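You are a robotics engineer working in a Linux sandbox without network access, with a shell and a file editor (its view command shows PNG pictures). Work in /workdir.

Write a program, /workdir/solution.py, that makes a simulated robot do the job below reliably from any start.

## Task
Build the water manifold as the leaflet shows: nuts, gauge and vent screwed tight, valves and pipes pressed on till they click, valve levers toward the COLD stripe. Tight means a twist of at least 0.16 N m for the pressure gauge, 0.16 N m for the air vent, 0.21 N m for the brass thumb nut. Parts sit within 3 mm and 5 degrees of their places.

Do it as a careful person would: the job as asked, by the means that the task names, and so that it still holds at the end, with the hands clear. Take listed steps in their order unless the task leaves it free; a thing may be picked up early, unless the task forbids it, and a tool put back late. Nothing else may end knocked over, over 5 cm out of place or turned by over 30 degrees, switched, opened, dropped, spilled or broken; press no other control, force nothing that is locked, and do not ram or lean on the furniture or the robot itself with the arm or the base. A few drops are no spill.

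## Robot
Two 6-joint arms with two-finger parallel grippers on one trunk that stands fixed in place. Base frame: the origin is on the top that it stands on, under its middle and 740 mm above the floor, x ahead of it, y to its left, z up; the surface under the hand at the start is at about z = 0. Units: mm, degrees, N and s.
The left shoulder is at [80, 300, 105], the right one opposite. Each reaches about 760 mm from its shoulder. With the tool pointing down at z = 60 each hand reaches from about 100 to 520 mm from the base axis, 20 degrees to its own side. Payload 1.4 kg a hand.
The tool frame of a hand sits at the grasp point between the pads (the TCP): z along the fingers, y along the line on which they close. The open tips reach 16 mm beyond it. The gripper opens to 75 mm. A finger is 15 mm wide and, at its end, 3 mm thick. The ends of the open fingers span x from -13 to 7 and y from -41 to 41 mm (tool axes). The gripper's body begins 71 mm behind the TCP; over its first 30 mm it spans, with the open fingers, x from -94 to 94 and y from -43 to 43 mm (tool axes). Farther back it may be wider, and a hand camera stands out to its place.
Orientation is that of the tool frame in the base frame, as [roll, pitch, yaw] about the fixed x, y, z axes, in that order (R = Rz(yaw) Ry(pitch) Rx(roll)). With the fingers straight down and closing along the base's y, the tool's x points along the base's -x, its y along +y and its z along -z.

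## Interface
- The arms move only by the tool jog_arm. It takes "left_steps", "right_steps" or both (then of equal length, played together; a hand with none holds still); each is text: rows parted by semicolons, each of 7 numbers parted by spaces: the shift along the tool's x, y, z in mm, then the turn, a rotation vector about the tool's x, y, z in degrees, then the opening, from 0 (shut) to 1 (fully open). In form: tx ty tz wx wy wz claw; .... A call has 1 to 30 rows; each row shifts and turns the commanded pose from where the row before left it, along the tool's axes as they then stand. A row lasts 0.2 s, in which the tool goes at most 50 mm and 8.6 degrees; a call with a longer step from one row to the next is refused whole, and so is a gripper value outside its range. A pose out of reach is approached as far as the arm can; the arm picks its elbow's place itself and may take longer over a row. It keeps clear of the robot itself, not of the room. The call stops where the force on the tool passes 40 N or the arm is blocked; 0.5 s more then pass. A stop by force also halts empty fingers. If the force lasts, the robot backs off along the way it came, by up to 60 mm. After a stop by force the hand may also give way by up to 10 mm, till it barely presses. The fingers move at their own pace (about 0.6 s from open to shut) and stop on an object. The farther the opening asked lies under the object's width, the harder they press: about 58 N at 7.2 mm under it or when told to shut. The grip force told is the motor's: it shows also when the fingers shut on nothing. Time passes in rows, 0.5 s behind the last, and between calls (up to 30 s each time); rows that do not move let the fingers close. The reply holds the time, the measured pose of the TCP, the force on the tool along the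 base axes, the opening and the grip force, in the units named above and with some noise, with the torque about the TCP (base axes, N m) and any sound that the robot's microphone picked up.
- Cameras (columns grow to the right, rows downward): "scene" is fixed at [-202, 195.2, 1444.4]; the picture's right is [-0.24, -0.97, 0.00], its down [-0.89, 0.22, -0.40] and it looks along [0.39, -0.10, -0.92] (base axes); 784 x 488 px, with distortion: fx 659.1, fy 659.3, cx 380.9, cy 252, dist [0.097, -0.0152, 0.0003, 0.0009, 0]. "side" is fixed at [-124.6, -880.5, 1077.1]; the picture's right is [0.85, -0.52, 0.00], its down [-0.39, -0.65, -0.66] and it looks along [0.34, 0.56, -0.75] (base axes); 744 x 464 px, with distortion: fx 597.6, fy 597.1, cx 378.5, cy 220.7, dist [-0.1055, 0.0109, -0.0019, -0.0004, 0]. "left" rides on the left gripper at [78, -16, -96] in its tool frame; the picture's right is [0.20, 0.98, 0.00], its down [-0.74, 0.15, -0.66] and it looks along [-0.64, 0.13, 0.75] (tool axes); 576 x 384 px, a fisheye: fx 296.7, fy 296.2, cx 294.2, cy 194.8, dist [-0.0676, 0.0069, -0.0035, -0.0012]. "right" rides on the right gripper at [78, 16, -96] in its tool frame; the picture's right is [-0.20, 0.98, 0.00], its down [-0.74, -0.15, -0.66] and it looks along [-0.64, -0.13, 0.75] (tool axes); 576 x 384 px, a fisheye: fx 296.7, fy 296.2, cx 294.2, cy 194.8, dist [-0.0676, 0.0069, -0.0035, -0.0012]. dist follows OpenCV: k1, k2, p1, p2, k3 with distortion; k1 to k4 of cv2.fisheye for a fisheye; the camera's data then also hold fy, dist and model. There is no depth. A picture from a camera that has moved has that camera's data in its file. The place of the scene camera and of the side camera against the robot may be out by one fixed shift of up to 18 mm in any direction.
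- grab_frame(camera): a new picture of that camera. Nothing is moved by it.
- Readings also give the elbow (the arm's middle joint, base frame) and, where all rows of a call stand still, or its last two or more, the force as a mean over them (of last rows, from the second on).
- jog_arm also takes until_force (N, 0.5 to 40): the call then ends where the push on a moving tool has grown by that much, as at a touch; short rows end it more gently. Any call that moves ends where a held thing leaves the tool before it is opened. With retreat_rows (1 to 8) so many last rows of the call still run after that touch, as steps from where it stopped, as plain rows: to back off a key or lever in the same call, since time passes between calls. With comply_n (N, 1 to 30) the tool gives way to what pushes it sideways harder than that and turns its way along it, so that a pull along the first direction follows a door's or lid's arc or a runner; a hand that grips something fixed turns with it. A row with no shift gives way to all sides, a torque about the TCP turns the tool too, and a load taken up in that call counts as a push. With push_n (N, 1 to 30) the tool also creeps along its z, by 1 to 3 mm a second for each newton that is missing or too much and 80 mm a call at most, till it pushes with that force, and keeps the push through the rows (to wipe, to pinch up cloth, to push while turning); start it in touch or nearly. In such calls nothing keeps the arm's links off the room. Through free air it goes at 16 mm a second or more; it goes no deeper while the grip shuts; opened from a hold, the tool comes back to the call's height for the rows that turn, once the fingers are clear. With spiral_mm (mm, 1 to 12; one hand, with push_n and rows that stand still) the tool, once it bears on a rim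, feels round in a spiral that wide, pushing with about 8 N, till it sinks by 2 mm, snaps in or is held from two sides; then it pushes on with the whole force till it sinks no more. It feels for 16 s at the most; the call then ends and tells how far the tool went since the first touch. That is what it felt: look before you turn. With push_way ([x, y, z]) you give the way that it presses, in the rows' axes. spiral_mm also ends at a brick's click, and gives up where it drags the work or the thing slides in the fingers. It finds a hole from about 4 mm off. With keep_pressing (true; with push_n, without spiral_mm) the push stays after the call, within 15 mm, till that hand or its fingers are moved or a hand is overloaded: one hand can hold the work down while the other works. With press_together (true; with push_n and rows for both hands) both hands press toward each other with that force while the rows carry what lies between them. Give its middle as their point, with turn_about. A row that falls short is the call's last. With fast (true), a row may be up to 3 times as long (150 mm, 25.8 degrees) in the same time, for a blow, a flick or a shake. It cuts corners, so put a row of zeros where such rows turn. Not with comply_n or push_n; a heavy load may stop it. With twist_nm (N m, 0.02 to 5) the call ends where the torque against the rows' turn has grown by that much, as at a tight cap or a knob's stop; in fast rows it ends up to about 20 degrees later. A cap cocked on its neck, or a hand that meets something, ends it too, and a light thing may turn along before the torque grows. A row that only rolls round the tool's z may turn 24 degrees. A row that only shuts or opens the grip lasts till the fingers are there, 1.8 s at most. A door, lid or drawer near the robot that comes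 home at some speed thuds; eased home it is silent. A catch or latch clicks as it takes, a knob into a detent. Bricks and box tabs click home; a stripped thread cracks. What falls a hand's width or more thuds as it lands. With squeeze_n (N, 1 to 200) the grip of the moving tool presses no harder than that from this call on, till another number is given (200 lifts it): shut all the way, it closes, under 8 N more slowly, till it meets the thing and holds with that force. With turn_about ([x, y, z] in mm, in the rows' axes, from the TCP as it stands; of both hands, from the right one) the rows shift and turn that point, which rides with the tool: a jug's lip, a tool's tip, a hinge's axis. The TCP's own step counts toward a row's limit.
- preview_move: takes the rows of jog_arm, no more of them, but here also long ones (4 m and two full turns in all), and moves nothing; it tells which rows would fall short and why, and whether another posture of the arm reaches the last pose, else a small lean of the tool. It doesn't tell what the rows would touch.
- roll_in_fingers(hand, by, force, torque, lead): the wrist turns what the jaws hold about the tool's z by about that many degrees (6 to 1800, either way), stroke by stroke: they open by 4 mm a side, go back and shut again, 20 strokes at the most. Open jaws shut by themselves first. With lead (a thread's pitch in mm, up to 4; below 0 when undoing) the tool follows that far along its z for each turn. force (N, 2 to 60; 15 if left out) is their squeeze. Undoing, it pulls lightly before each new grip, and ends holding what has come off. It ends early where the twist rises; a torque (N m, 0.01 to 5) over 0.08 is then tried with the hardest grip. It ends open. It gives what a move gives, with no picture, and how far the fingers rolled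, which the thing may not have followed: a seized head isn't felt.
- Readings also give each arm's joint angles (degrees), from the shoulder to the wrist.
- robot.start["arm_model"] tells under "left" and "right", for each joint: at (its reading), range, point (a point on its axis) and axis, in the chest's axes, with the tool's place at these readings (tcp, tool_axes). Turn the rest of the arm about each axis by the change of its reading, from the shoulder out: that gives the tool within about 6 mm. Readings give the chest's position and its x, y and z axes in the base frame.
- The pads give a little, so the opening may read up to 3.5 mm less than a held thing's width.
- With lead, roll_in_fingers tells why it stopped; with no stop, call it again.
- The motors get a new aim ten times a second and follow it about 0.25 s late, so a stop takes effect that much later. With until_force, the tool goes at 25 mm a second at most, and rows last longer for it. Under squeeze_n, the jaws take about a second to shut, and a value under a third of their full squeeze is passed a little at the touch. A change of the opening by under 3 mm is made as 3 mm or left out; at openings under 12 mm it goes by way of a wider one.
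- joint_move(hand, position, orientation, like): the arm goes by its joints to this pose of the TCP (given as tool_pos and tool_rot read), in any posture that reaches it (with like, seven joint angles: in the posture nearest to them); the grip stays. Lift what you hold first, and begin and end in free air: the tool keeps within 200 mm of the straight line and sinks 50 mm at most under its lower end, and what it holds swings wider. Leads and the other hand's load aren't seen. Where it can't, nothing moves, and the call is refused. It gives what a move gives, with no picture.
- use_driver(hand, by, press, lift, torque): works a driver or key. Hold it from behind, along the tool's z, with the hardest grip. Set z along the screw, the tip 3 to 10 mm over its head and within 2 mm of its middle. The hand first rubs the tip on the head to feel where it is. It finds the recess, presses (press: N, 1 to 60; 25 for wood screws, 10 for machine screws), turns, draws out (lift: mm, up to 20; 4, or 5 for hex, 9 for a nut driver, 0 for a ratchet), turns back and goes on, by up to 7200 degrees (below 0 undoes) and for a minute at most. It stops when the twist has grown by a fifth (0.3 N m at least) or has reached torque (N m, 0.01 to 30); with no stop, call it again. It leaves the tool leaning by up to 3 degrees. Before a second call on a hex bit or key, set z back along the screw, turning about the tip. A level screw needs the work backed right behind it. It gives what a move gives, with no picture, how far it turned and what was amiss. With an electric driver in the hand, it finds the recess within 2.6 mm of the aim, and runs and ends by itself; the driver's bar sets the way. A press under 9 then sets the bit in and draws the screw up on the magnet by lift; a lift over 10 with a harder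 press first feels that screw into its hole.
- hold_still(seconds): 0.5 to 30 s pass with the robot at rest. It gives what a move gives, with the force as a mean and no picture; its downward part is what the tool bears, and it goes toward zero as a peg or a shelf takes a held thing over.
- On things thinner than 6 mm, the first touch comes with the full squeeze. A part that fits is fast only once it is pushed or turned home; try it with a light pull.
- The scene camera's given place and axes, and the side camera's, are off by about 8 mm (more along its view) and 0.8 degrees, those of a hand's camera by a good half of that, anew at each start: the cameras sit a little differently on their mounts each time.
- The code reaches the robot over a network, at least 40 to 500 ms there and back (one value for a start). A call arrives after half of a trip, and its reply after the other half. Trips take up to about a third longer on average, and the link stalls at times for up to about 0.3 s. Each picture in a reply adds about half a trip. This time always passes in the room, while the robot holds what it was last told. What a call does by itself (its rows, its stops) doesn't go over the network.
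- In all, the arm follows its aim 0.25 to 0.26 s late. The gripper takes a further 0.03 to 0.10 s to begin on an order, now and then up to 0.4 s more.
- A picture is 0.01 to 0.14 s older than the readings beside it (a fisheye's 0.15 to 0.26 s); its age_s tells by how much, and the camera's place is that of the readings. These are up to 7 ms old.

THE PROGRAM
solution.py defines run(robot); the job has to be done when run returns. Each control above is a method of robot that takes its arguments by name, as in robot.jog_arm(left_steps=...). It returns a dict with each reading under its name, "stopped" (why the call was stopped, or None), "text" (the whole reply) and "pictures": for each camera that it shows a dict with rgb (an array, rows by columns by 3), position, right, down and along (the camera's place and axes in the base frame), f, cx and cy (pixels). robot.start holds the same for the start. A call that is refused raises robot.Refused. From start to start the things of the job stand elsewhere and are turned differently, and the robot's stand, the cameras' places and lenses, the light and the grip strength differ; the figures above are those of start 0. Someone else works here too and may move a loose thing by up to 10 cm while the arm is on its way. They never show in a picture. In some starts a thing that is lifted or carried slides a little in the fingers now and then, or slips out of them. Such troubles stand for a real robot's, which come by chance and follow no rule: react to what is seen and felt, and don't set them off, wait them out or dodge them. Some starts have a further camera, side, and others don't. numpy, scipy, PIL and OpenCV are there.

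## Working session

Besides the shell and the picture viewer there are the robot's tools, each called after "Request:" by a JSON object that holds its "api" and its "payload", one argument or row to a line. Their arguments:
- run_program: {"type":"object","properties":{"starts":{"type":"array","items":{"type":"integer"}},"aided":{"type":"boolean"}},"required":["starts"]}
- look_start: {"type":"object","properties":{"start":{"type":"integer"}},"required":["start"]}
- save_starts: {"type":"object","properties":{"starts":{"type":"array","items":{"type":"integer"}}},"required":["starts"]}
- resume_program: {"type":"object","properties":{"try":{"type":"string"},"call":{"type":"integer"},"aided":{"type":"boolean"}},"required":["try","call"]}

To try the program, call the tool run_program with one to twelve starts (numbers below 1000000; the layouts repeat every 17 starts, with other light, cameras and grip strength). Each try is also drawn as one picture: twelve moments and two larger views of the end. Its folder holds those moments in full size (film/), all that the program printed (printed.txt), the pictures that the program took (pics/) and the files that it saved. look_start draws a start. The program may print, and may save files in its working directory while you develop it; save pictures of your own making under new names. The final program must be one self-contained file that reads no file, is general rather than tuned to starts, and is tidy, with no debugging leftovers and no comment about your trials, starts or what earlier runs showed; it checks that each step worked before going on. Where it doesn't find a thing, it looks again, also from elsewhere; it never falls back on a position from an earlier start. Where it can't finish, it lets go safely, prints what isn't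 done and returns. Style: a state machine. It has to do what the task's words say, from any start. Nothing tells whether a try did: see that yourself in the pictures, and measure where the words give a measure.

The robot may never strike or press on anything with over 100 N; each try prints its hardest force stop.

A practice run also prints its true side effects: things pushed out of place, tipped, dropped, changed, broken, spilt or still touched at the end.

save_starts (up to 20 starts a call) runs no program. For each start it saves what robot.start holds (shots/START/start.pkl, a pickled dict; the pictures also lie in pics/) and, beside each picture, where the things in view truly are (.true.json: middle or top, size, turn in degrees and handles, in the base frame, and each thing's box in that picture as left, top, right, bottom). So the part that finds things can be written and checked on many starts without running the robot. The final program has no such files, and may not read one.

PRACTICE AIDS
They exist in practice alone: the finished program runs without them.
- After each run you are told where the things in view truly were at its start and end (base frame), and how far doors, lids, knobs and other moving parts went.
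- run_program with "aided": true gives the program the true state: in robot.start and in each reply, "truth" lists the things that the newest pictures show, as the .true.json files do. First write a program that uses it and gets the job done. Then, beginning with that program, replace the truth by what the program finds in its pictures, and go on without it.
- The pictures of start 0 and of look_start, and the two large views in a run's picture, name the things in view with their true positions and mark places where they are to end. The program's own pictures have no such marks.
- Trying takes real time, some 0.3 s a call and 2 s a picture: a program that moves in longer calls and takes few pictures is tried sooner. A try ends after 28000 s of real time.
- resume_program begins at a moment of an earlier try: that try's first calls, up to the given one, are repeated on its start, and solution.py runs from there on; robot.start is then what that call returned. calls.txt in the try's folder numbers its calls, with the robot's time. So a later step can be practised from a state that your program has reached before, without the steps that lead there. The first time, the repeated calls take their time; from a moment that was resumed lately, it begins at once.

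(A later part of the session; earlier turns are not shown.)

```bash
cd /workdir; cat src/05_terrain.py src/06_hand.py
```

```text
# ------------------------------------------------------------------- obstacles and free paths

CELL = 2.5
CORNER = np.array([-250.0, -1100.0])
MAP_SHAPE = (440, 840)
TALL = 2000.0
TIGHT, NEAR, WIDE, ROOMY = range(4)
MARGINS = (2.5, 7.5, 15.0, 45.0)
HEADROOM = (1.5, 1.5, 10.0, 35.0)
PARKED = np.array([0.0, -35.0, 95.0, -15.0, 90.0, 0.0])
BODY_POINTS = np.vstack([
    grid((-96, -74), (-42, -21, 0, 21, 42), (-51,)), grid((-50, -27, -4), (-42, -21, 0, 21, 42), (-62,)),
    grid((-96, -4), (-42, 0, 42), (-80, -102)), ring(32, -125, 8, (-44, 0)), ring(32, -160, 8, (-44, 0)),
    grid((15, 35, 55), (-12, 12), (-94,)), grid((72, 95), (-30, -10, 10, 30), (-88, -122))])


def cells(xy):
    """Row and column of places in the maps."""
    index = ((xy - CORNER) / CELL + 0.5).astype(np.int32)
    return (np.clip(index[..., 0], 0, MAP_SHAPE[0] - 1), np.clip(index[..., 1], 0, MAP_SHAPE[1] - 1))


def map_places():
    return np.moveaxis(np.indices(MAP_SHAPE), 0, -1) * CELL + CORNER


def grown(heights, by):
    square, cross = np.ones((3, 3), np.uint8), cv2.getStructuringElement(cv2.MORPH_CROSS, (3, 3))
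    for k in range(round(by / CELL)):
        heights = cv2.dilate(heights, square if k % 2 else cross)
    return heights


def height_map(bodies):
    pieces = [apply(T, piece) for solids, T in bodies for solid in solids for piece in solid.pieces]
    heights = np.zeros(MAP_SHAPE, np.float32)
    for P in sorted(pieces, key=lambda P: P[:, 2].max()):
        corners = ((P[:, 1::-1] - CORNER[::-1]) / CELL).round().astype(np.int32)
        cv2.fillConvexPoly(heights, cv2.convexHull(corners), max(float(P[:, 2].max()), 0.0))
    return heights


@functools.cache
def finger_points(opening):
    """Points all over both fingers, close enough together that no part fits between them."""
    points = []
    for s in (-1, 1):
        corners = finger_corners(opening, s)
        for a, b, count in zip(corners, corners[1:], (1, 2, 1, 2, 2)):
            for section in np.linspace(a, b, count, endpoint=False):
                front, edge, back, _ = section
                steps = int(norm(edge - back) / 13) + 2
                points += [front, *np.linspace(edge, back, steps)]
        points += list(np.linspace(*corners[-1, 1:3], 5))
    return np.array(points)


class Terrain:
    """How high everything stands that one arm has to keep clear of."""

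    def __init__(self, heights, arm):
        self.arm, self.maps = arm, []
        heights = heights.copy()
        self.add_column(heights, shoulder(-arm.side), 65)
        self.add_column(heights, (-15, 0), 55)
        self.links = grown(heights, MARGINS[ROOMY])
        self.add_column(heights, shoulder(arm.side), 55, 380.0)
        for before, now in itertools.pairwise((0,) + MARGINS[:ROOMY]):
            heights = grown(heights, now - before)
            self.maps.append(heights)
        self.maps.append(self.links)

    @staticmethod
    def add_column(heights, place, radius, top=TALL):
        row, column = cells(np.asarray(place, float)[:2])
        cv2.circle(heights, (int(column), int(row)), round(radius / CELL), top, -1)

    def clear(self, points, level):
        floor = self.maps[level][cells(points[..., :2])] + HEADROOM[level]
        return (points[..., 2] >= floor).all(-1)

    def admits(self, q, opening, level, load=None):
        """Which of many postures leave room for the arm, its fingers and the points it carries."""
        ok = margin(q) > 1.0
        frames = self.arm.frames(q[ok])
        elbow, wrist, roll, tool = frames[2], frames[3], frames[5], frames[6] @ self.arm.tip
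        links = np.concatenate([apply(elbow, [(0, 0, 0), (-60, 0, 80), (-60, 0, 160)]),
                                apply(wrist, [(0, 0, 0)]), apply(roll, [(0, 0, 0)])], -2)
        free = self.clear(links, ROOMY) & self.clear(apply(tool, BODY_POINTS), max(level, NEAR))
        points = finger_points(opening) if load is None else np.vstack([finger_points(opening), load])
        free[free] = self.clear(apply(tool[free], points), level)
        ok[ok] = free
        return ok


def raised(q, by, drawn_in=0.0):
    """The posture with the shoulder leaned back, which lifts the hand."""
    lifted = q + np.array([0, -by - drawn_in, drawn_in, 0, 0, 0])
    return np.clip(lifted, LIMITS[:, 0] + 3, LIMITS[:, 1] - 3) if by or drawn_in else q


JOINT_SWEEP = np.array([8.0, 8.0, 7.0, 4.5, 3.5, 3.0])


def travel_cost(a, b):
    return norm((a - b) * JOINT_SWEEP)


def close_set(waypoints):
    return np.vstack([np.linspace(a, b, int(travel_cost(a, b) / 6) + 3)
                      for a, b in itertools.pairwise(waypoints)])


def ways_up(side, q):
    """Postures above a given one: straight up where the arm can, else leaning out or drawn back."""
    tool = forward(side, q)
    across = np.cross(UP, unit((tool[:3, 3] - shoulder(side)) * [1, 1, 0]))
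    found = [q]
    for height in (25, 50, 85, 130, 190):
        options = inverse(side, np.array([shift(z=height) @ turned_about(tool[:3, 3], -lean * across) @ tool
                                          for lean in (0, 5, 10, 18, 30)]))
        found += list(options[margin(options) > 2][:1])
    return found + [raised(q, *lift) for lift in ((8, 0), (18, 0), (32, 0), (48, 0), (12, 20), (25, 35))]


def find_path(terrain, start, goal, opening, load=None, may_escape=True):
    """Joint waypoints from start to goal, or None. Margins narrow only close to both ends."""
    for zones in (((70, 1e9, WIDE), (35, 70, NEAR), (12, 35, TIGHT)),
                  ((170, 1e9, WIDE), (80, 170, NEAR), (25, 80, TIGHT))):
        path = search_path(terrain, start, goal, opening, load, zones)
        if path is not None:
            return path
    above = ways_up(terrain.arm.side, start)[2]
    if may_escape and not terrain.admits(start[None], opening, WIDE, load)[0]:
        path = find_path(terrain, above, goal, opening, load, False)
    return path and [start, *path]


def search_path(terrain, start, goal, opening, load, zones):
    known = {}

    def free(a, b):
        key = (a.tobytes(), b.tobytes())
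        if key not in known:
            q = np.linspace(a, b, int(travel_cost(a, b) / 12) + 2)
            away = np.minimum(travel_cost(q, start), travel_cost(q, goal))
            known[key] = all(terrain.admits(q[(away > low) & (away <= high)], opening, level, load).all()
                             for low, high, level in zones)
        return known[key]

    def cost(path):
        return sum(travel_cost(a, b) for a, b in itertools.pairwise(path))

    exits = [q for q in ways_up(terrain.arm.side, start) if free(start, q)]
    entries = [q for q in ways_up(terrain.arm.side, goal) if free(q, goal)]
    for path in sorted(([start, a, b, goal] for a in exits for b in entries), key=cost):
        if free(path[1], path[2]):
            return path
    chance = np.random.default_rng(len(known))
    stops = np.clip(raised((start + goal) / 2, 25) + chance.normal(0, 1, (400, 6)) * [30, 25, 30, 30, 30, 60],
                    LIMITS[:, 0] + 3, LIMITS[:, 1] - 3)
    stops = stops[terrain.admits(stops, opening, WIDE, load)]
    for stop in sorted(stops, key=lambda q: cost([start, q, goal]))[:60]:
        before = next((a for a in exits if free(a, stop)), None)
        after = None if before is None else next((b for b in entries if free(stop, b)), None)
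        if after is not None:
            return [start, before, stop, after, goal]
    return None


# ------------------------------------------------------------------------------------- hands

FULL_OPENING = 75.0
FRICTION_LEAD = np.array([0.25, 0.49, 0.52, 0.38, 0.36, 0.39])
DOWNWARD = np.array([1.0, 1.0, 1.0, -1.0, 1.0, 1.0])
STIFFNESS = np.radians([80.0, 80.0, 80.0, 10.0, 10.0, 10.0])
RUN_UP = np.array([6.0, 4.0, 2.7, 1.3, 0.5, 0.0])


class Setback(Exception):
    """A step did not come off; the state machine looks again and starts that part anew."""


class Hand:
    """One arm with its gripper and camera."""

    def __init__(self, robot, name):
        self.robot, self.name, self.side = robot, name, SIDE[name]
        self.arm, self.opening, self.slack = Arm(self.side), FULL_OPENING, 0.0
        self.reply = robot.start
        self.aim = self.read_pose()
        self.q = inverse(self.side, self.aim)
        self.carry(0.0, np.zeros(3))
        self.mount = inv(self.aim) @ given_pose(robot.start["pictures"][name])
        self.tone = wood_tone([robot.start["pictures"][name]["rgb"]])

    def reading(self, what):
        return self.reply[f"{self.name}_{what}"]

    def read_pose(self):
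        T = shift(*self.reading("tool_pos"))
        T[:3, :3] = Rotation.from_euler("xyz", self.reading("tool_rot"), degrees=True).as_matrix()
        return T

    @property
    def tool(self):
        return self.arm.tool(self.q, self.slack)

    @property
    def width(self):
        return float(self.reading("grip_width"))

    def carry(self, weight, centre):
        """Allows from now on for a weight that hangs at a point of the tool."""
        self.weight, self.centre, self.droop, self.strain = weight, centre, np.zeros(6), np.zeros(6)

    def strain_for(self, q, force, point):
        """How far the soft joints' aims must lie beyond them to exert a force at a point of the tool."""
        return jacobian(self.side, q + self.arm.zeros, point)[:, :3] @ force / STIFFNESS

    def allowance(self, q):
        return self.droop + self.strain_for(q, UP * self.weight, self.centre)

    def note(self, reply):
        self.reply = reply
        q = inverse(self.side, self.read_pose())
        moved, self.q = q - self.q, q
        self.slack = float(np.clip(self.slack - moved[0] / Arm.PLAY[0], -1, 1))

    def rows(self, poses):
        """The text that takes the commanded pose through these read poses."""
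        lines = []
        for T in poses:
            step = np.r_[untwist(inv(self.aim) @ T), self.opening / FULL_OPENING]
            lines.append(" ".join(f"{value:.4f}" for value in step))
            self.aim = T
        return "; ".join(lines)

    def play(self, poses, **options):
        """Runs through read poses, and tells why that stopped early, if it did."""
        for first in range(0, len(poses), 30):
            steps = {f"{self.name}_steps": self.rows(poses[first:first + 30])}
            self.note(self.robot.jog_arm(**steps, **options))
            if self.reply["stopped"]:
                self.aim = self.read_pose()
                return self.reply["stopped"]
        return None

    def pause(self):
        self.note(self.robot.hold_still(seconds=0.5))

    def set_opening(self, opening, **options):
        self.opening = float(np.clip(opening, 0, FULL_OPENING))
        self.play([self.aim], **options)

    def paced(self, q, speeds):
        """Read poses along a close-set joint path, one a row, at speeds in mm a row."""
        T = forward(self.side, q)
        step = inv(T[:-1]) @ T[1:]
        turns = np.degrees(Rotation.from_matrix(step[:, :3, :3]).magnitude())
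        along = np.r_[0, np.cumsum(np.maximum(norm(step[:, :3, 3]), 4.6 * turns) + 1e-6)]
        limits = np.broadcast_to(speeds, len(q)).astype(float)
        limits[[0, -1]] = 10.0
        speeds = np.sqrt((limits ** 2 + 36 * np.abs(along[:, None] - along)).min(1))
        rows = np.r_[0, np.cumsum(np.diff(along) / speeds[1:])]
        marks = np.linspace(0, rows[-1], int(rows[-1]) + 2)[1:]
        return list(forward(self.side, np.stack([np.interp(marks, rows, joint) for joint in q.T], 1)))

    def follow(self, waypoints, roomy):
        """Moves along a joint path, fast where the given test finds room and slowly elsewhere."""
        way = np.sign(waypoints[-1] - next(
            (q for q in waypoints[::-1] if travel_cost(q, waypoints[-1]) > 1), waypoints[-1]))
        q = close_set([inverse(self.side, self.aim), *waypoints[1:-1],
                       waypoints[-1] + way * FRICTION_LEAD + self.allowance(waypoints[-1])])
        stopped = self.play(self.paced(q, np.where(roomy(q), 80.0, 24.0)), fast=True)
        if stopped:
            raise Setback(f"the {self.name} arm was stopped: {stopped}")

    def joints_for(self, goal, slack):
        wanted = self.arm.exact(goal, slack)
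        if margin(wanted) < 0:
            raise Setback(f"the {self.name} arm does not reach")
        return wanted

    def steer(self, aims, **options):
        """Runs through joint aims, one a row, with rows put in between where they lie too far apart."""
        aims = np.clip(aims, LIMITS[:, 0] + 0.3, LIMITS[:, 1] - 0.3)
        rows, before = [], inverse(self.side, self.aim)
        for q in aims:
            distance, angle = gap(forward(self.side, before), forward(self.side, q))
            count = int(max(distance / 42, angle / 8.2)) + 1
            rows += list(np.linspace(before, q, count + 1)[1:])
            before = q
        return self.play(list(forward(self.side, np.array(rows))), **options)

    def glide(self, goal, mm=8.0, **options):
        """Takes the tool straight to a world pose, so many mm a row, and tells why it stopped early."""
        wanted = self.joints_for(goal, self.slack)
        change, held = wanted - self.q, inverse(self.side, self.aim) - self.strain
        lead = np.sign(change) * FRICTION_LEAD + self.allowance(wanted)
        moving, self.strain = np.abs(change) > 0.25, np.zeros(6)
        held = np.clip(held, self.q + self.allowance(wanted) - FRICTION_LEAD, self.q + self.allowance(wanted) + FRICTION_LEAD)
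        start, end = (forward(self.side, np.where(moving, q + lead, held)) for q in (self.q, wanted))
        move = untwist(inv(start) @ end)
        count = int(max(norm(move[:3]) / mm, norm(move[3:]) / 4)) + 1
        poses = np.array([start @ twist(move * k / count) for k in range(1, count + 1)])
        return self.steer(inverse(self.side, poses), **options)

    def exert(self, forces, point, **options):
        """Bears on what the tool touches with these forces, one a row, without turning."""
        base = inverse(self.side, self.aim) - self.strain
        strains = np.array([self.strain_for(self.q, force, point) for force in forces])
        self.strain = strains[-1]
        return self.steer(base + strains, **options)

    def relax(self):
        """Lets the joints' aims come to where the joints are, so that nothing springs on opening."""
        self.strain = np.zeros(6)
        self.steer(np.linspace(inverse(self.side, self.aim), self.q, 3)[1:])

    def wrench(self, point, way=0.0):
        """The force and torque that the joints' lag shows, less the friction of joints that move."""
        lag = inverse(self.side, self.aim) - self.q - self.allowance(self.q) - way * FRICTION_LEAD
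        return np.linalg.solve(jacobian(self.side, self.q + self.arm.zeros, point), STIFFNESS * lag)

    def settle(self, goal, within=1.2, tries=3):
        """Comes to a pose with a slow run-up of all joints, which friction upsets least."""
        wanted = self.joints_for(goal, -1.0)
        for _ in range(tries):
            path = wanted + self.allowance(wanted) + DOWNWARD * FRICTION_LEAD * (1 - RUN_UP[:, None])
            path = np.clip(path, LIMITS[:, 0] + 0.3, LIMITS[:, 1] - 0.3)
            lead_in = self.paced(close_set([inverse(self.side, self.aim), path[0]]), 30.0)
            if self.play(lead_in + list(forward(self.side, path))):
                raise Setback(f"the {self.name} hand met something")
            miss = self.tool[:3, 3] - goal[:3, 3]
            if norm(miss * [1, 1, 0.4]) < within:
                break
            self.droop = self.droop + np.array([0.3, 0.6, 0.6, 0.6, 0.4, 0.4]) * (wanted - self.q)
        return miss

    def picture(self):
        return self.robot.grab_frame(camera=self.name)["pictures"][self.name]

    def view_of(self, picture, q, slack):
        tool = self.arm.tool(q, slack)
        view = View(picture, tool @ self.mount, self.tone)
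        view.cover = [(gripper_solids(round(self.width)), tool)]
        return view

    def look(self):
        self.pause()
        return self.view_of(self.picture(), self.q, self.slack)

    def find_mount(self, pictures):
        """Places the camera on the hand by the open fingers, which stand still in its pictures."""
        self.tone = wood_tone([p["rgb"] for p in pictures])
        steady = np.mean([p["rgb"] for p in pictures], 0).astype(np.uint8)
        view = View({**pictures[0], "rgb": steady}, self.mount, self.tone)
        light = np.log(steady[..., 1] + 4.0)
        dark = sigmoid((np.percentile(light[200:300, 120:460], 30) + 0.3 - light) / 0.08)
        view.set_colours(np.eye(7)[WOOD] * (1 - dark[..., None]) + np.eye(7)[BLACK] * dark[..., None])
        fingers = fit(view, gripper_solids(75), np.eye(4), belief(np.eye(4), 4, 0.5),
                      reaches=(20, 12, 8, 5, 3, 2, 2))
        if fingers.score > 0.6:
            self.mount = inv(fingers.pose) @ self.mount
        return fingers.score > 0.6


class Calibration:
    """A Kalman filter over the errors of both arms and the plate's place, fed with plate views."""

    def __init__(self, hands, plate):
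        self.hands = hands
        self.state = np.r_[Arm.USUAL, Arm.USUAL, plate[:2, 3], heading(plate[:3, 0])]
        self.covariance = np.diag(np.r_[Arm.SPREAD, Arm.SPREAD, 50, 50, 10] ** 2)

    @staticmethod
    def plate_of(state):
        return shift(*state[24:26]) @ turn("z", state[26])

    @property
    def plate(self):
        return self.plate_of(self.state)

    def loosen(self, mm, degrees, plate=None):
        """Allows for the plate having been moved."""
        self.covariance[24:, 24:] += np.diag([mm, mm, degrees]) ** 2
        if plate is not None:
            self.state[24:] = np.r_[plate[:2, 3], heading(plate[:3, 0])]

    def update(self, hand, q, slack, view, found):
        first = 12 * self.hands.index(hand)
        used = np.r_[first:first + 12, 24:27]
        measured = inv(view.pose) @ found.pose

        def miss(state):
            camera = Arm(hand.side, state[first:first + 12]).tool(q, slack) @ hand.mount
            return untwist(inv(self.plate_of(state)) @ camera @ measured)

        lever = np.eye(6)
        lever[:3, 3:] = np.radians(np.cross(inv(measured)[:3, 3], np.eye(3)).T)
        noise = (np.linalg.inv(found.information + np.eye(6) * 1e-4)
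                 + lever @ np.diag([0.45] * 3 + [0.13] * 3) ** 2 @ lever.T)
        state, steps = self.state, np.eye(27)
        for _ in range(3):
            error, J = miss(state), np.zeros((6, 27))
            J[:, used] = np.stack([(miss(state + 0.01 * steps[k]) - error) * 100 for k in used], 1)
            spread = J @ self.covariance @ J.T + noise
            surprise = error + J @ (self.state - state)
            if surprise @ np.linalg.solve(spread, surprise) > 40:
                self.loosen(3, 1)
                spread = J @ self.covariance @ J.T + noise
            gain = self.covariance @ J.T @ np.linalg.inv(spread)
            state = self.state - gain @ surprise
        if surprise @ np.linalg.solve(spread, surprise) > 100:
            return False
        self.state, self.covariance = state, self.covariance - gain @ spread @ gain.T
        for k, each in enumerate(self.hands):
            each.arm = Arm(each.side, state[12 * k:12 * k + 12])
        return True


def viewpoints(arm, target, distance):
    """Postures whose camera sees a point between the fingertips, and how steeply each looks down."""
    yaw, tilt, way = grid(range(-180, 180, 15), (0, 12, 24, 36, 50, 65), range(-90, 91, 30)).T
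    outward = heading(np.asarray(target) - shoulder(arm.side))
    T = turn("z", outward + way) @ turn("y", 180 - tilt) @ turn("z", yaw)
    sight = T[:, :3, :3] @ unit([-0.43, 0.1 * arm.side, 0.9])
    T[:, :3, 3] = target - sight * distance - T[:, :3, :3] @ [78, -16 * arm.side, -96]
    return arm.solve(T), angle_between(sight, -UP)
```

```bash
cd /workdir; cat src/07_recognition.py src/08_bench.py src/09_planning.py src/10_skills.py
```

```text
# ------------------------------------------------------------------------------- recognition

class Evidence:
    """For each colour, how much each pixel of a view speaks for or against a part being there."""

    def __init__(self, view, hidden=None):
        chances = view.chances / np.float32(255)
        votes = 1.4 * chances - 0.4 - 0.6 * chances[..., WOOD, None]
        votes[..., GREY] += 0.5 * chances[..., WOOD] + 0.3 * chances[..., BLACK]
        pixels = np.moveaxis(np.indices(votes.shape[:2])[::-1], 0, -1)
        self.view, self.votes = view, votes
        self.open = view.inside(pixels, 1) & ~view.mask(view.cover, 4)
        self.hide(~self.open if hidden is None else ~self.open | hidden)

    def hide(self, mask):
        self.open &= ~mask
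        self.votes[mask] = 0

    def seeds(self, colour, near=None, within=0.0):
        """Pixel places spread over the patches of one colour."""
        patch = ((self.votes[..., colour] > 0.2) & self.open).astype(np.uint8)
        if colour in (BLACK, GREY, BRASS):
            patch = cv2.morphologyEx(patch, cv2.MORPH_CLOSE, np.ones((3, 3), np.uint8))
        count, labels, stats, centres = cv2.connectedComponentsWithStats(patch)
        places = self.view.on_level(centres[1:], 15.0)
        sizes = norm(places - self.view.eye) / self.view.focal[0]
        found = []
        for k in np.flatnonzero(stats[1:, 4] * sizes ** 2 > (50 if colour in NAMES else 200)):
            pixels = np.argwhere(labels == k + 1)[:, ::-1].astype(np.float32)
            parts = int(np.clip(len(pixels) * sizes[k] ** 2 / 900, 0, 8))
            found.append(centres[k + 1])
            if parts > 1:
                cv2.setRNGSeed(0)
                found += list(cv2.kmeans(pixels, parts, None, (3, 8, 1.0), 1, cv2.KMEANS_PP_CENTERS)[2])
        found = np.array(found, float).reshape(-1, 2)
        places = self.view.on_level(found, 15.0)
        ok = self.view.rays(found)[:, 2] < -0.3
        return found[ok if near is None else ok & (norm((places - near)[:, :2]) < within)]

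    def weigh(self, kind, poses, offsets=np.zeros((1, 2)), most=220):
        """The area that speaks for each pose at each shift in the picture, and the area that shows."""
        step = slice(None, None, max(1, len(kind.skin.points) // most))
        skin, view = kind.skin, self.view
        points = apply(poses, skin.points[step])
        facing = (skin.normals[step] @ np.swapaxes(poses[:, :3, :3], 1, 2) * unit(view.eye - points)).sum(-1)
        weights = np.maximum(facing, 0) * skin.areas[step] * step.step
        uv = (view.project(points)[:, None] + offsets[:, None] + 0.5).astype(np.int32)
        rows, columns = np.clip(uv[..., 1], 0, len(self.open) - 1), np.clip(uv[..., 0], 0, self.open.shape[1] - 1)
        votes = (self.votes[rows, columns, skin.colours[step]] * weights[:, None]).sum(-1)
        return votes, (self.open[rows, columns] * weights[:, None]).sum(-1), weights.sum(-1)

    def guess(self, kind, seed, mark, rest):
        """The best pose of one rest that puts a mark near a seed, and the share that speaks for it."""
        upright = abs(rest[2, 2]) > 0.99
        yaws = np.arange(0, 1 if kind.round and upright else 180 if kind is CLAMP else 360, kind.yaw_step)
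        poses = turn("z", yaws) @ rest
        marks = apply(poses, [mark])[:, 0]
        place = self.view.on_level(seed, marks[0, 2])
        poses[:, :3, 3] += place - marks
        stride = 5.0 * self.view.focal[0] / norm(place - self.view.eye)
        for offsets in (grid((-1, 0, 1), (-1, 0, 1)) * stride, grid(*[(-1.6, -1, -0.5, 0, 0.5, 1, 1.6)] * 2) * stride):
            votes, shown, whole = self.weigh(kind, poses, offsets)
            order = np.argsort(-votes.max(1))[:3]
            poses, (i, j) = poses[order], np.unravel_index(votes.argmax(), votes.shape)
        moved = self.view.on_level(seed + offsets[j], place[2]) - place
        return shift(*moved) @ poses[0], votes[i, j], votes[i, j] / max(shown[i, j], 0.6 * whole[i])


@dataclass(eq=False)
class Sighting:
    kind: Kind
    fit: Fit
    support: float
    share: float

    @property
    def worth(self):
        return self.support * self.fit.score

    @property
    def clear(self):
        return self.share > 0.35 and self.fit.score > 0.45


def resting_belief(kind, T, place=25.0, yaw=15.0):
    """What is known of a loose part's height and lean before it is looked at."""
    may_lean = kind in (CLAMP, VENT, GAUGE)
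    return belief(T, (place, place, 5.0 if may_lean else 2.5), (*[8.0 if may_lean else 3.0] * 2, yaw))


def examine(evidence, kind, T, others=(), reaches=(10, 6, 3, 2), least=0.6):
    """Fits a part's outline from a rough pose and weighs the colours where it ends up."""
    found = fit(evidence.view, kind.solids, T, resting_belief(kind, T), others, reaches)
    votes, shown, whole = (float(x.flat[0]) for x in evidence.weigh(kind, found.pose[None], most=600))
    return Sighting(kind, found, votes, votes / max(shown, least * whole))


def recognise(evidence, kinds, others=(), near=None, within=0.0, fine=True):
    """All parts of these kinds that a view shows, the clearest first."""
    guesses = []
    for colour in {colour for kind in kinds for colour, _ in kind.marks}:
        for seed in evidence.seeds(colour, near, within):
            guesses += [(kind, *evidence.guess(kind, seed, mark, rest)) for kind in kinds
                        for c, mark in kind.marks if c == colour for rest in kind.rests]
    guesses = sorted((g for g in guesses if g[3] > 0.3), key=lambda g: -g[2] * g[3])
    found, others = [], list(others)
    while guesses:
        kind, T = guesses[0][:2]
        centre = apply(T, kind.middle)
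        rivals = [g for g in guesses if norm(apply(g[1], g[0].middle) - centre) < 0.7 * kind.radius]
        guesses = [g for g in guesses if not any(g is rival for rival in rivals[:4])]
        best = max((examine(evidence, *g[:2], others, (10, 6, 3, 2) if fine else (3, 2)) for g in rivals[:4]),
                   key=lambda s: s.worth)
        if best.share > 0.4 and best.fit.score > 0.35:
            found.append(best)
            others.append((best.kind.solids, best.fit.pose))
            evidence.hide(evidence.view.mask(others[-1:], 2))
            guesses = [g for g in guesses if evidence.weigh(g[0], g[1][None])[0][0, 0] > 0.5 * g[2]]
    return found


# --------------------------------------------------------------------- what is on the table

CHART_STEP = 4
CHART = np.dstack([map_places()[::CHART_STEP, ::CHART_STEP], np.zeros(np.array(MAP_SHAPE) // CHART_STEP)])
OWN_SPACE = (CHART[..., 0] < 440) & (np.abs(CHART[..., 1]) < 390)


@dataclass(eq=False)
class Part:
    """A loose part, and what the looks since it last moved have told about its pose."""
    kind: Kind
    pose: np.ndarray
    information: np.ndarray = field(default_factory=lambda: np.zeros((6, 6)))

    @property
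    def centre(self):
        return apply(self.pose, self.kind.middle)

    @property
    def body(self):
        return self.kind.solids, self.pose


@dataclass(eq=False)
class Step:
    """One part of the leaflet: its seat on the plate, and how far above that it first touches."""
    kind: Kind
    seat: np.ndarray
    entry: float
    joint: str
    torque: float = 0.0
    done: bool = False


def leaflet():
    rows = ((RED, BAR_Y), (BLUE, -BAR_Y))
    return [*(Step(BARS[colour], shift(0, y, 13.4), 27, "lay") for colour, y in rows),
            *(Step(CLAMP, shift(x, 0, 41.2), 26, "lay") for x in (-SADDLE_X, SADDLE_X)),
            *(Step(NUT, shift(x, 0, 53), 14, "screw", 0.21) for x in (-SADDLE_X, SADDLE_X)),
            Step(VENT, shift(NIPPLE_X, BAR_Y, 48), 8.5, "screw", 0.16),
            Step(GAUGE, shift(NIPPLE_X, -BAR_Y, 48), 8.5, "screw", 0.16),
            *(Step(VALVES[colour], shift(x, y, 48), 19.5, "press") for colour, y in rows for x in STUB_XS),
            *(Step(PIPES[colour], shift(x, y, 85), 19, "press") for colour, y in rows for x in STUB_XS)]


class Bench:
    """The plate, the rack, the loose parts, and where the bare table has been seen."""

    def __init__(self):
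        self.plate, self.rack, self.loose, self.steps = None, None, [], leaflet()
        self.seen, self.wood = np.zeros(CHART.shape[:2]), np.zeros(CHART.shape[:2])

    def assembly(self):
        """The plate with all that is on it, as bodies in the plate's frame."""
        return [(PLATE.solids, np.eye(4))] + [(step.kind.solids, step.seat) for step in self.steps if step.done]

    def bodies(self, without=None):
        built = [] if self.plate is None else [(solids, self.plate @ T) for solids, T in self.assembly()]
        rack = [] if self.rack is None else [(RACK_WOOD, self.rack)]
        return built + rack + [part.body for part in self.loose if part is not without]

    def chart(self, view):
        """Notes where a view shows wood and where it shows something else that is not known."""
        uv = view.project(CHART)
        hidden = sample(view.mask(self.bodies() + view.cover, 5).astype(np.uint8), uv) > 0
        steep = (unit(view.eye - CHART)[..., 2] - 0.35).clip(0) * (view.inside(uv, 8) & ~hidden)
        self.seen += steep
        self.wood += steep * (view.colours(uv)[..., WOOD] > 0.5)

    def walls(self):
        """Heights of the leaflet, the walls and any other wide stretch that is not seen to be table."""
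        blocked = ~OWN_SPACE & (self.wood <= 0.6 * self.seen)
        blocked = cv2.morphologyEx(blocked.astype(np.uint8), cv2.MORPH_CLOSE, np.ones((3, 3), np.uint8))
        blocked = cv2.morphologyEx(blocked, cv2.MORPH_OPEN, np.ones((7, 7), np.uint8))
        return np.kron(blocked, np.full((CHART_STEP, CHART_STEP), TALL, np.float32))

    def heights(self, without=None):
        return np.maximum(height_map(self.bodies(without)), self.walls())

    def bare(self):
        return self.wood > 0.6 * self.seen


# -------------------------------------------------------------------- choosing grips and stops

NEVER = 1e6
LIFT, GRIP_SLACK = 32.0, 3.0
WIDE_GAP, NARROW_GAP = 20.0, 10.0


def approach(tool):
    """The way up from a grip that keeps the part between the fingers."""
    closing = tool[..., :3, 1]
    return unit(UP - closing * closing[..., 2:])


def lifted(tool, by):
    return shift(*np.moveaxis(approach(tool) * by, -1, 0)) @ tool


def opening_for(width, room):
    return min(round(width + room), int(FULL_OPENING))


def pose_costs(terrain, tools, widths, lift=LIFT):
    """How awkward it is to open and shut the fingers at each of many tool poses."""
    shape, tools = tools.shape[:-2], tools.reshape(-1, 4, 4)
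    widths, costs = np.broadcast_to(widths, shape).ravel(), np.full(len(tools), NEVER)
    index = np.flatnonzero(tools[:, 2, 2] < -0.4)
    q = terrain.arm.solve(tools[index])
    index, q = index[margin(q) > 2.5], q[margin(q) > 2.5]
    room = np.minimum(margin(q), margin(terrain.arm.solve(lifted(tools[index], lift))))
    for width in np.unique(widths):
        chosen = np.flatnonzero((room > 2.5) & (widths[index] == width))
        chosen = chosen[terrain.admits(q[chosen], opening_for(width, NARROW_GAP), TIGHT)]
        tool, posture = tools[index[chosen]], q[chosen]
        costs[index[chosen]] = (8 * ~terrain.admits(posture, opening_for(width, WIDE_GAP), TIGHT)
                                + 4 * ~terrain.admits(posture, opening_for(width, WIDE_GAP), NEAR)
                                + 6 * np.exp(-room[chosen] / 5) + 5 * np.exp((14 - posture[:, 2]) / 20)
                                + angle_between(tool[:, :3, 2], -UP) / 12 + 12 * np.abs(tool[:, 2, 1]))
    return costs.reshape(shape)


def grip_costs(terrain, kind, poses, lift=LIFT, wanted=slice(None)):
    """For each pose of a part, each of its symmetries and each grip: how awkward that grip is there."""
    costs = np.full((len(poses), len(kind.symmetries), len(kind.grips)), NEVER)
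    tools = poses[:, None, None] @ kind.symmetries[:, None] @ kind.grips[wanted]
    costs[..., wanted] = pose_costs(terrain, tools, kind.widths[wanted], lift) + kind.grip_costs[wanted] / 2
    return costs


def stop_poses(bench, part, heights):
    """Poses on the bare table, well clear of everything, in which a part may be set down."""
    kind = part.kind
    free = (heights[::CHART_STEP, ::CHART_STEP] < 1) & bench.bare()
    room = cv2.distanceTransform(np.pad(free, 1).astype(np.uint8), cv2.DIST_L2, 5)[1:-1, 1:-1] * CHART_STEP * CELL
    reach = np.minimum(*(norm(CHART[..., :2] - shoulder(side)[:2]) for side in SIDE.values()))
    merit = np.minimum(room, 110) - 0.1 * norm(CHART - bench.plate[:3, 3]) - 0.05 * norm(CHART - part.centre)
    merit[(room < 45) | (reach < 170) | (reach > 480) | (CHART[..., 0] < 90)] = -np.inf
    places = []
    while len(places) < 22 and merit.max() > -np.inf:
        places.append(CHART[np.unravel_index(merit.argmax(), merit.shape)])
        merit[norm(CHART - places[-1]) < 65] = -np.inf
    rests = [kind.rests[0] @ turn("z", yaw) for yaw in range(0, 1 if kind.round else 360, 30)]
    if kind.stops_lying:
        rests += [turn("z", yaw) @ kind.rests[1] for yaw in range(0, 360, 30)]
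    poses = np.array([shift(*place) @ rest for place in places for rest in rests]).reshape(-1, 4, 4)
    return poses[(room[tuple(i // CHART_STEP for i in cells(apply(poses, kind.hull)[..., :2]))] > 28).all(1)]


class Route:
    """The cheapest chain of grips, and of stops on the table between them, from a part to its seat."""

    STOP_COST = 14.0

    def __init__(self, bench, hands, part, step):
        self.bench, self.hands, self.part, self.step = bench, hands, part, step
        self.heights = bench.heights(without=part)
        self.terrains = {hand: Terrain(self.heights, hand.arm) for hand in hands}
        self.seat = bench.plate @ step.seat
        self.finish = {hand: self.seat_costs(hand, part.kind.grips, part.kind.widths).min(0)
                       + part.kind.grip_costs / 2 for hand in hands}
        self.onward, self.stops, self.stop_values = dict(self.finish), None, None

    def seat_costs(self, hand, holds, widths):
        tools = self.seat @ self.part.kind.symmetries[:, None] @ holds
        costs = pose_costs(self.terrains[hand], tools, widths, self.step.entry + 10)
        if self.step.joint == "screw":
            costs = np.max([np.roll(costs, k, 0) for k in range(4)], 0)
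            costs += 2 * angle_between(tools[..., :3, 2], -UP)
        if self.step.joint == "press":
            costs += 2 * np.maximum(angle_between(tools[..., :3, 2], -UP) - 15, 0)
        return costs

    def add_stops(self):
        kind = self.part.kind
        self.stops = stop_poses(self.bench, self.part, self.heights)
        costs = {hand: grip_costs(self.terrains[hand], kind, self.stops).min(1) for hand in self.hands}
        for _ in range(3):
            self.stop_values = self.STOP_COST + np.min(
                [(costs[hand] + self.onward[hand]).min(1) for hand in self.hands], 0)
            self.onward = {hand: np.minimum(self.finish[hand], (costs[hand] + self.stop_values[:, None]).min(
                0, initial=NEVER)) for hand in self.hands}

    def pick(self, hands, lift):
        """The hand, the symmetry and the grip to take the part with, or None."""
        here = {hand: grip_costs(self.terrains[hand], self.part.kind, self.part.pose[None], lift)[0]
                for hand in hands}
        while True:
            totals = np.array([here[hand] + self.onward[hand] for hand in hands])
            if self.stops is not None or totals.min() < 26:
                break
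            self.add_stops()
        k, symmetry, grip = np.unravel_index(totals.argmin(), totals.shape)
        return (hands[k], symmetry, grip) if totals.min() < NEVER else None

    def put(self, hand, grasp, width):
        """The pose to take the held part to, and whether that is its seat; None if there is none."""
        symmetries, hold = self.part.kind.symmetries, inv(grasp) @ shift(z=-GRIP_SLACK)
        direct = self.seat_costs(hand, hold[None], width)[:, 0]
        if direct.min() > 22 and self.stops is None:
            self.add_stops()
        if self.stops is not None and len(self.stops):
            poses = self.stops[:, None] @ symmetries
            costs = pose_costs(self.terrains[hand], poses @ hold, width) + self.stop_values[:, None]
            if costs.min() < min(direct.min(), NEVER):
                return poses[np.unravel_index(costs.argmin(), costs.shape)], False
        return (self.seat @ symmetries[direct.argmin()], True) if direct.min() < NEVER else None


# ------------------------------------------------------------------- moving, looking, gripping

LOOK_NOISE = np.diag([0.8, 0.8, 0.8, 0.4, 0.4, 0.4]) ** 2


def blurred(information, noise=LOOK_NOISE):
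    """Information that has been passed through a further uncertainty."""
    return information @ np.linalg.inv(np.eye(6) + noise @ information)


def merged(*estimates):
    """The pose and the information that several pairs of pose and information come to."""
    base = estimates[0][0]
    total = sum(information for _, information in estimates)
    pull = sum(information @ untwist(inv(base) @ T) for T, information in estimates)
    return base @ twist(np.linalg.solve(total + 1e-3 * np.eye(6), pull)), total


@dataclass
class Hold:
    """A part between the fingers, with its pose in the tool's frame."""
    part: Part
    grasp: np.ndarray
    width: float


class Crew:
    """Both hands at the bench. Only one works at a time, while the other waits high up."""

    def __init__(self, robot):
        self.robot, self.bench = robot, Bench()
        self.hands = [Hand(robot, name) for name in SIDE]
        self.holds = dict.fromkeys(self.hands)
        self.calibration = None

    def terrain(self, hand):
        hold = self.holds[hand]
        return Terrain(self.bench.heights(without=hold and hold.part), hand.arm)

    def go(self, hand, q, terrain=None):
        for other in self.hands:
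            if other is not hand and q is not PARKED:
                self.park(other)
        terrain, hold, opening = terrain or self.terrain(hand), self.holds[hand], round(hand.width)
        load = hold and apply(hold.grasp, hold.part.kind.hull)
        path = find_path(terrain, hand.q, q, opening, load)
        if path is None:
            raise Setback(f"the {hand.name} arm has no free way")
        hand.follow(path, lambda postures: terrain.admits(postures, opening, ROOMY, load))

    def rise(self):
        """Takes both hands up and back before anything is known of the table."""
        for hand in self.hands:
            hand.follow([hand.q, raised(hand.q, 35), PARKED], lambda postures: True)

    def park(self, hand):
        if np.abs(hand.q - PARKED).max() > 8:
            self.go(hand, PARKED)

    def go_above(self, hand, tool, height):
        """Goes to just short of a pose that is to be reached with a run-up."""
        q = hand.joints_for(lifted(tool, height), -1.0) - DOWNWARD * FRICTION_LEAD * RUN_UP[0]
        self.go(hand, np.clip(q, LIMITS[:, 0] + 1.5, LIMITS[:, 1] - 1.5))

    def viewpoint(self, hand, target, distances, steepness=15.0, bearing=None, then=None):
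        """A posture from which the hand's camera sees a point, or None."""
        terrain = self.terrain(hand)
        for distance in distances:
            q, steep = viewpoints(hand.arm, target, distance)
            ok = terrain.admits(q, int(FULL_OPENING), WIDE) & (margin(q) > 4) & (steep < 62)
            if ok.any():
                q, cost = q[ok], 8 * np.abs(steep[ok] - steepness) + 0.1 * travel_cost(q[ok], hand.q)
                if bearing is not None:
                    eyes = (hand.arm.frames(q)[-1] @ hand.mount)[:, :3, 3]
                    cost += 4 * np.abs(wrap(heading(target - eyes) - bearing))
                if then is not None:
                    cost += 0.25 * travel_cost(q, then)
                return q[cost.argmin()]
        return None

    def observe(self, hand, part):
        """Looks at a loose part from here. Tells how far off it was expected, or None if it is not seen."""
        view, kind = hand.look(), part.kind
        others = self.bench.bodies(without=part)
        evidence = Evidence(view, view.mask(others, 1) & ~view.mask([part.body]))
        seen = examine(evidence, kind, part.pose, others, least=0.3)
        if not seen.clear:
            found = [s for s in recognise(evidence, [kind], others, part.centre, 130 + kind.radius) if s.clear]
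            if not found:
                return None
            seen = min(found, key=lambda s: norm(apply(s.fit.pose, kind.middle) - part.centre))
        before, pose = part.centre, seen.fit.pose
        estimates = [(pose, blurred(seen.fit.information) + belief(pose, 30, 15))]
        change = untwist(inv(part.pose) @ pose)
        if norm(change[:3]) < 7 and norm(change[3:]) < 14:
            estimates.append((part.pose, part.information))
        pose, part.information = merged(*estimates)
        rest, level = kind.resting(pose)
        if level:
            symmetry = kind.symmetries[np.argmax([np.trace(inv(pose) @ rest @ S) for S in kind.symmetries])]
            rest = rest @ symmetry
            pose = merged((pose, part.information), (rest, belief(rest, (1e3, 1e3, 1.5), (0.3, 0.3, 1e3))))[0]
        part.pose = pose
        return norm(part.centre - before)

    def take(self, hand, part, grip, lift):
        """From just above a part, goes down, shuts the fingers on it and lifts it."""
        kind = part.kind
        tool = part.pose @ kind.grips[grip]
        hand.settle(lifted(tool, LIFT - 8), 1.8, 2)
        if hand.glide(tool):
            raise Setback(f"the fingers met something on their way to the {kind.name}")
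        off = untwist(inv(hand.tool) @ tool) * [1, 0, 1, 0, 1, 0]
        hand.set_opening(0)
        self.holds[hand] = Hold(part, twist(off) @ inv(kind.grips[grip]), kind.widths[grip])
        hand.carry(kind.weight, apply(self.holds[hand].grasp, kind.middle))
        if hand.glide(lifted(hand.tool, lift), 12):
            raise Setback(f"the {kind.name} does not come up")

    def feel(self, hand, view):
        """Finds the held part in a picture, and tells how well it was seen."""
        hold, tool = self.holds[hand], hand.tool
        expected, others = tool @ hold.grasp, self.bench.bodies(without=hold.part)
        grip_point = shift(*(tool[:3, 3] - expected[:3, 3]) @ expected[:3, :3])
        lever = np.eye(6)
        lever[:3, 3:] = np.radians(np.cross(np.eye(3), grip_point[:3, 3]).T)
        prior = lever.T @ belief(expected, (2.0, 0.6, 2.0), (1.5, 2.0, 1.5), tool) @ lever
        found = fit(view, hold.part.kind.solids, expected, prior, others, (12, 7, 4, 2, 2))
        hold.grasp = inv(tool) @ found.pose
        return found

    def release(self, hand, room, lift=LIFT):
        hold = self.holds[hand]
        hold.part.pose, hold.part.information = hand.tool @ hold.grasp, np.zeros((6, 6))
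        hand.relax()
        hand.set_opening(opening_for(hold.width, room))
        self.holds[hand] = None
        hand.carry(0.0, np.zeros(3))
        hand.glide(lifted(hand.tool, lift), 10)

    def sight_plate(self, view):
        """The plate's pose as this picture has it."""
        solids = [solid.placed(T) for solids, T in self.bench.assembly() for solid in solids]
        plate = self.bench.plate
        return fit(view, solids, plate, belief(plate, (3, 3, 1.5), (0.3, 0.3, 0.8)), reaches=(10, 6, 3, 2))
```

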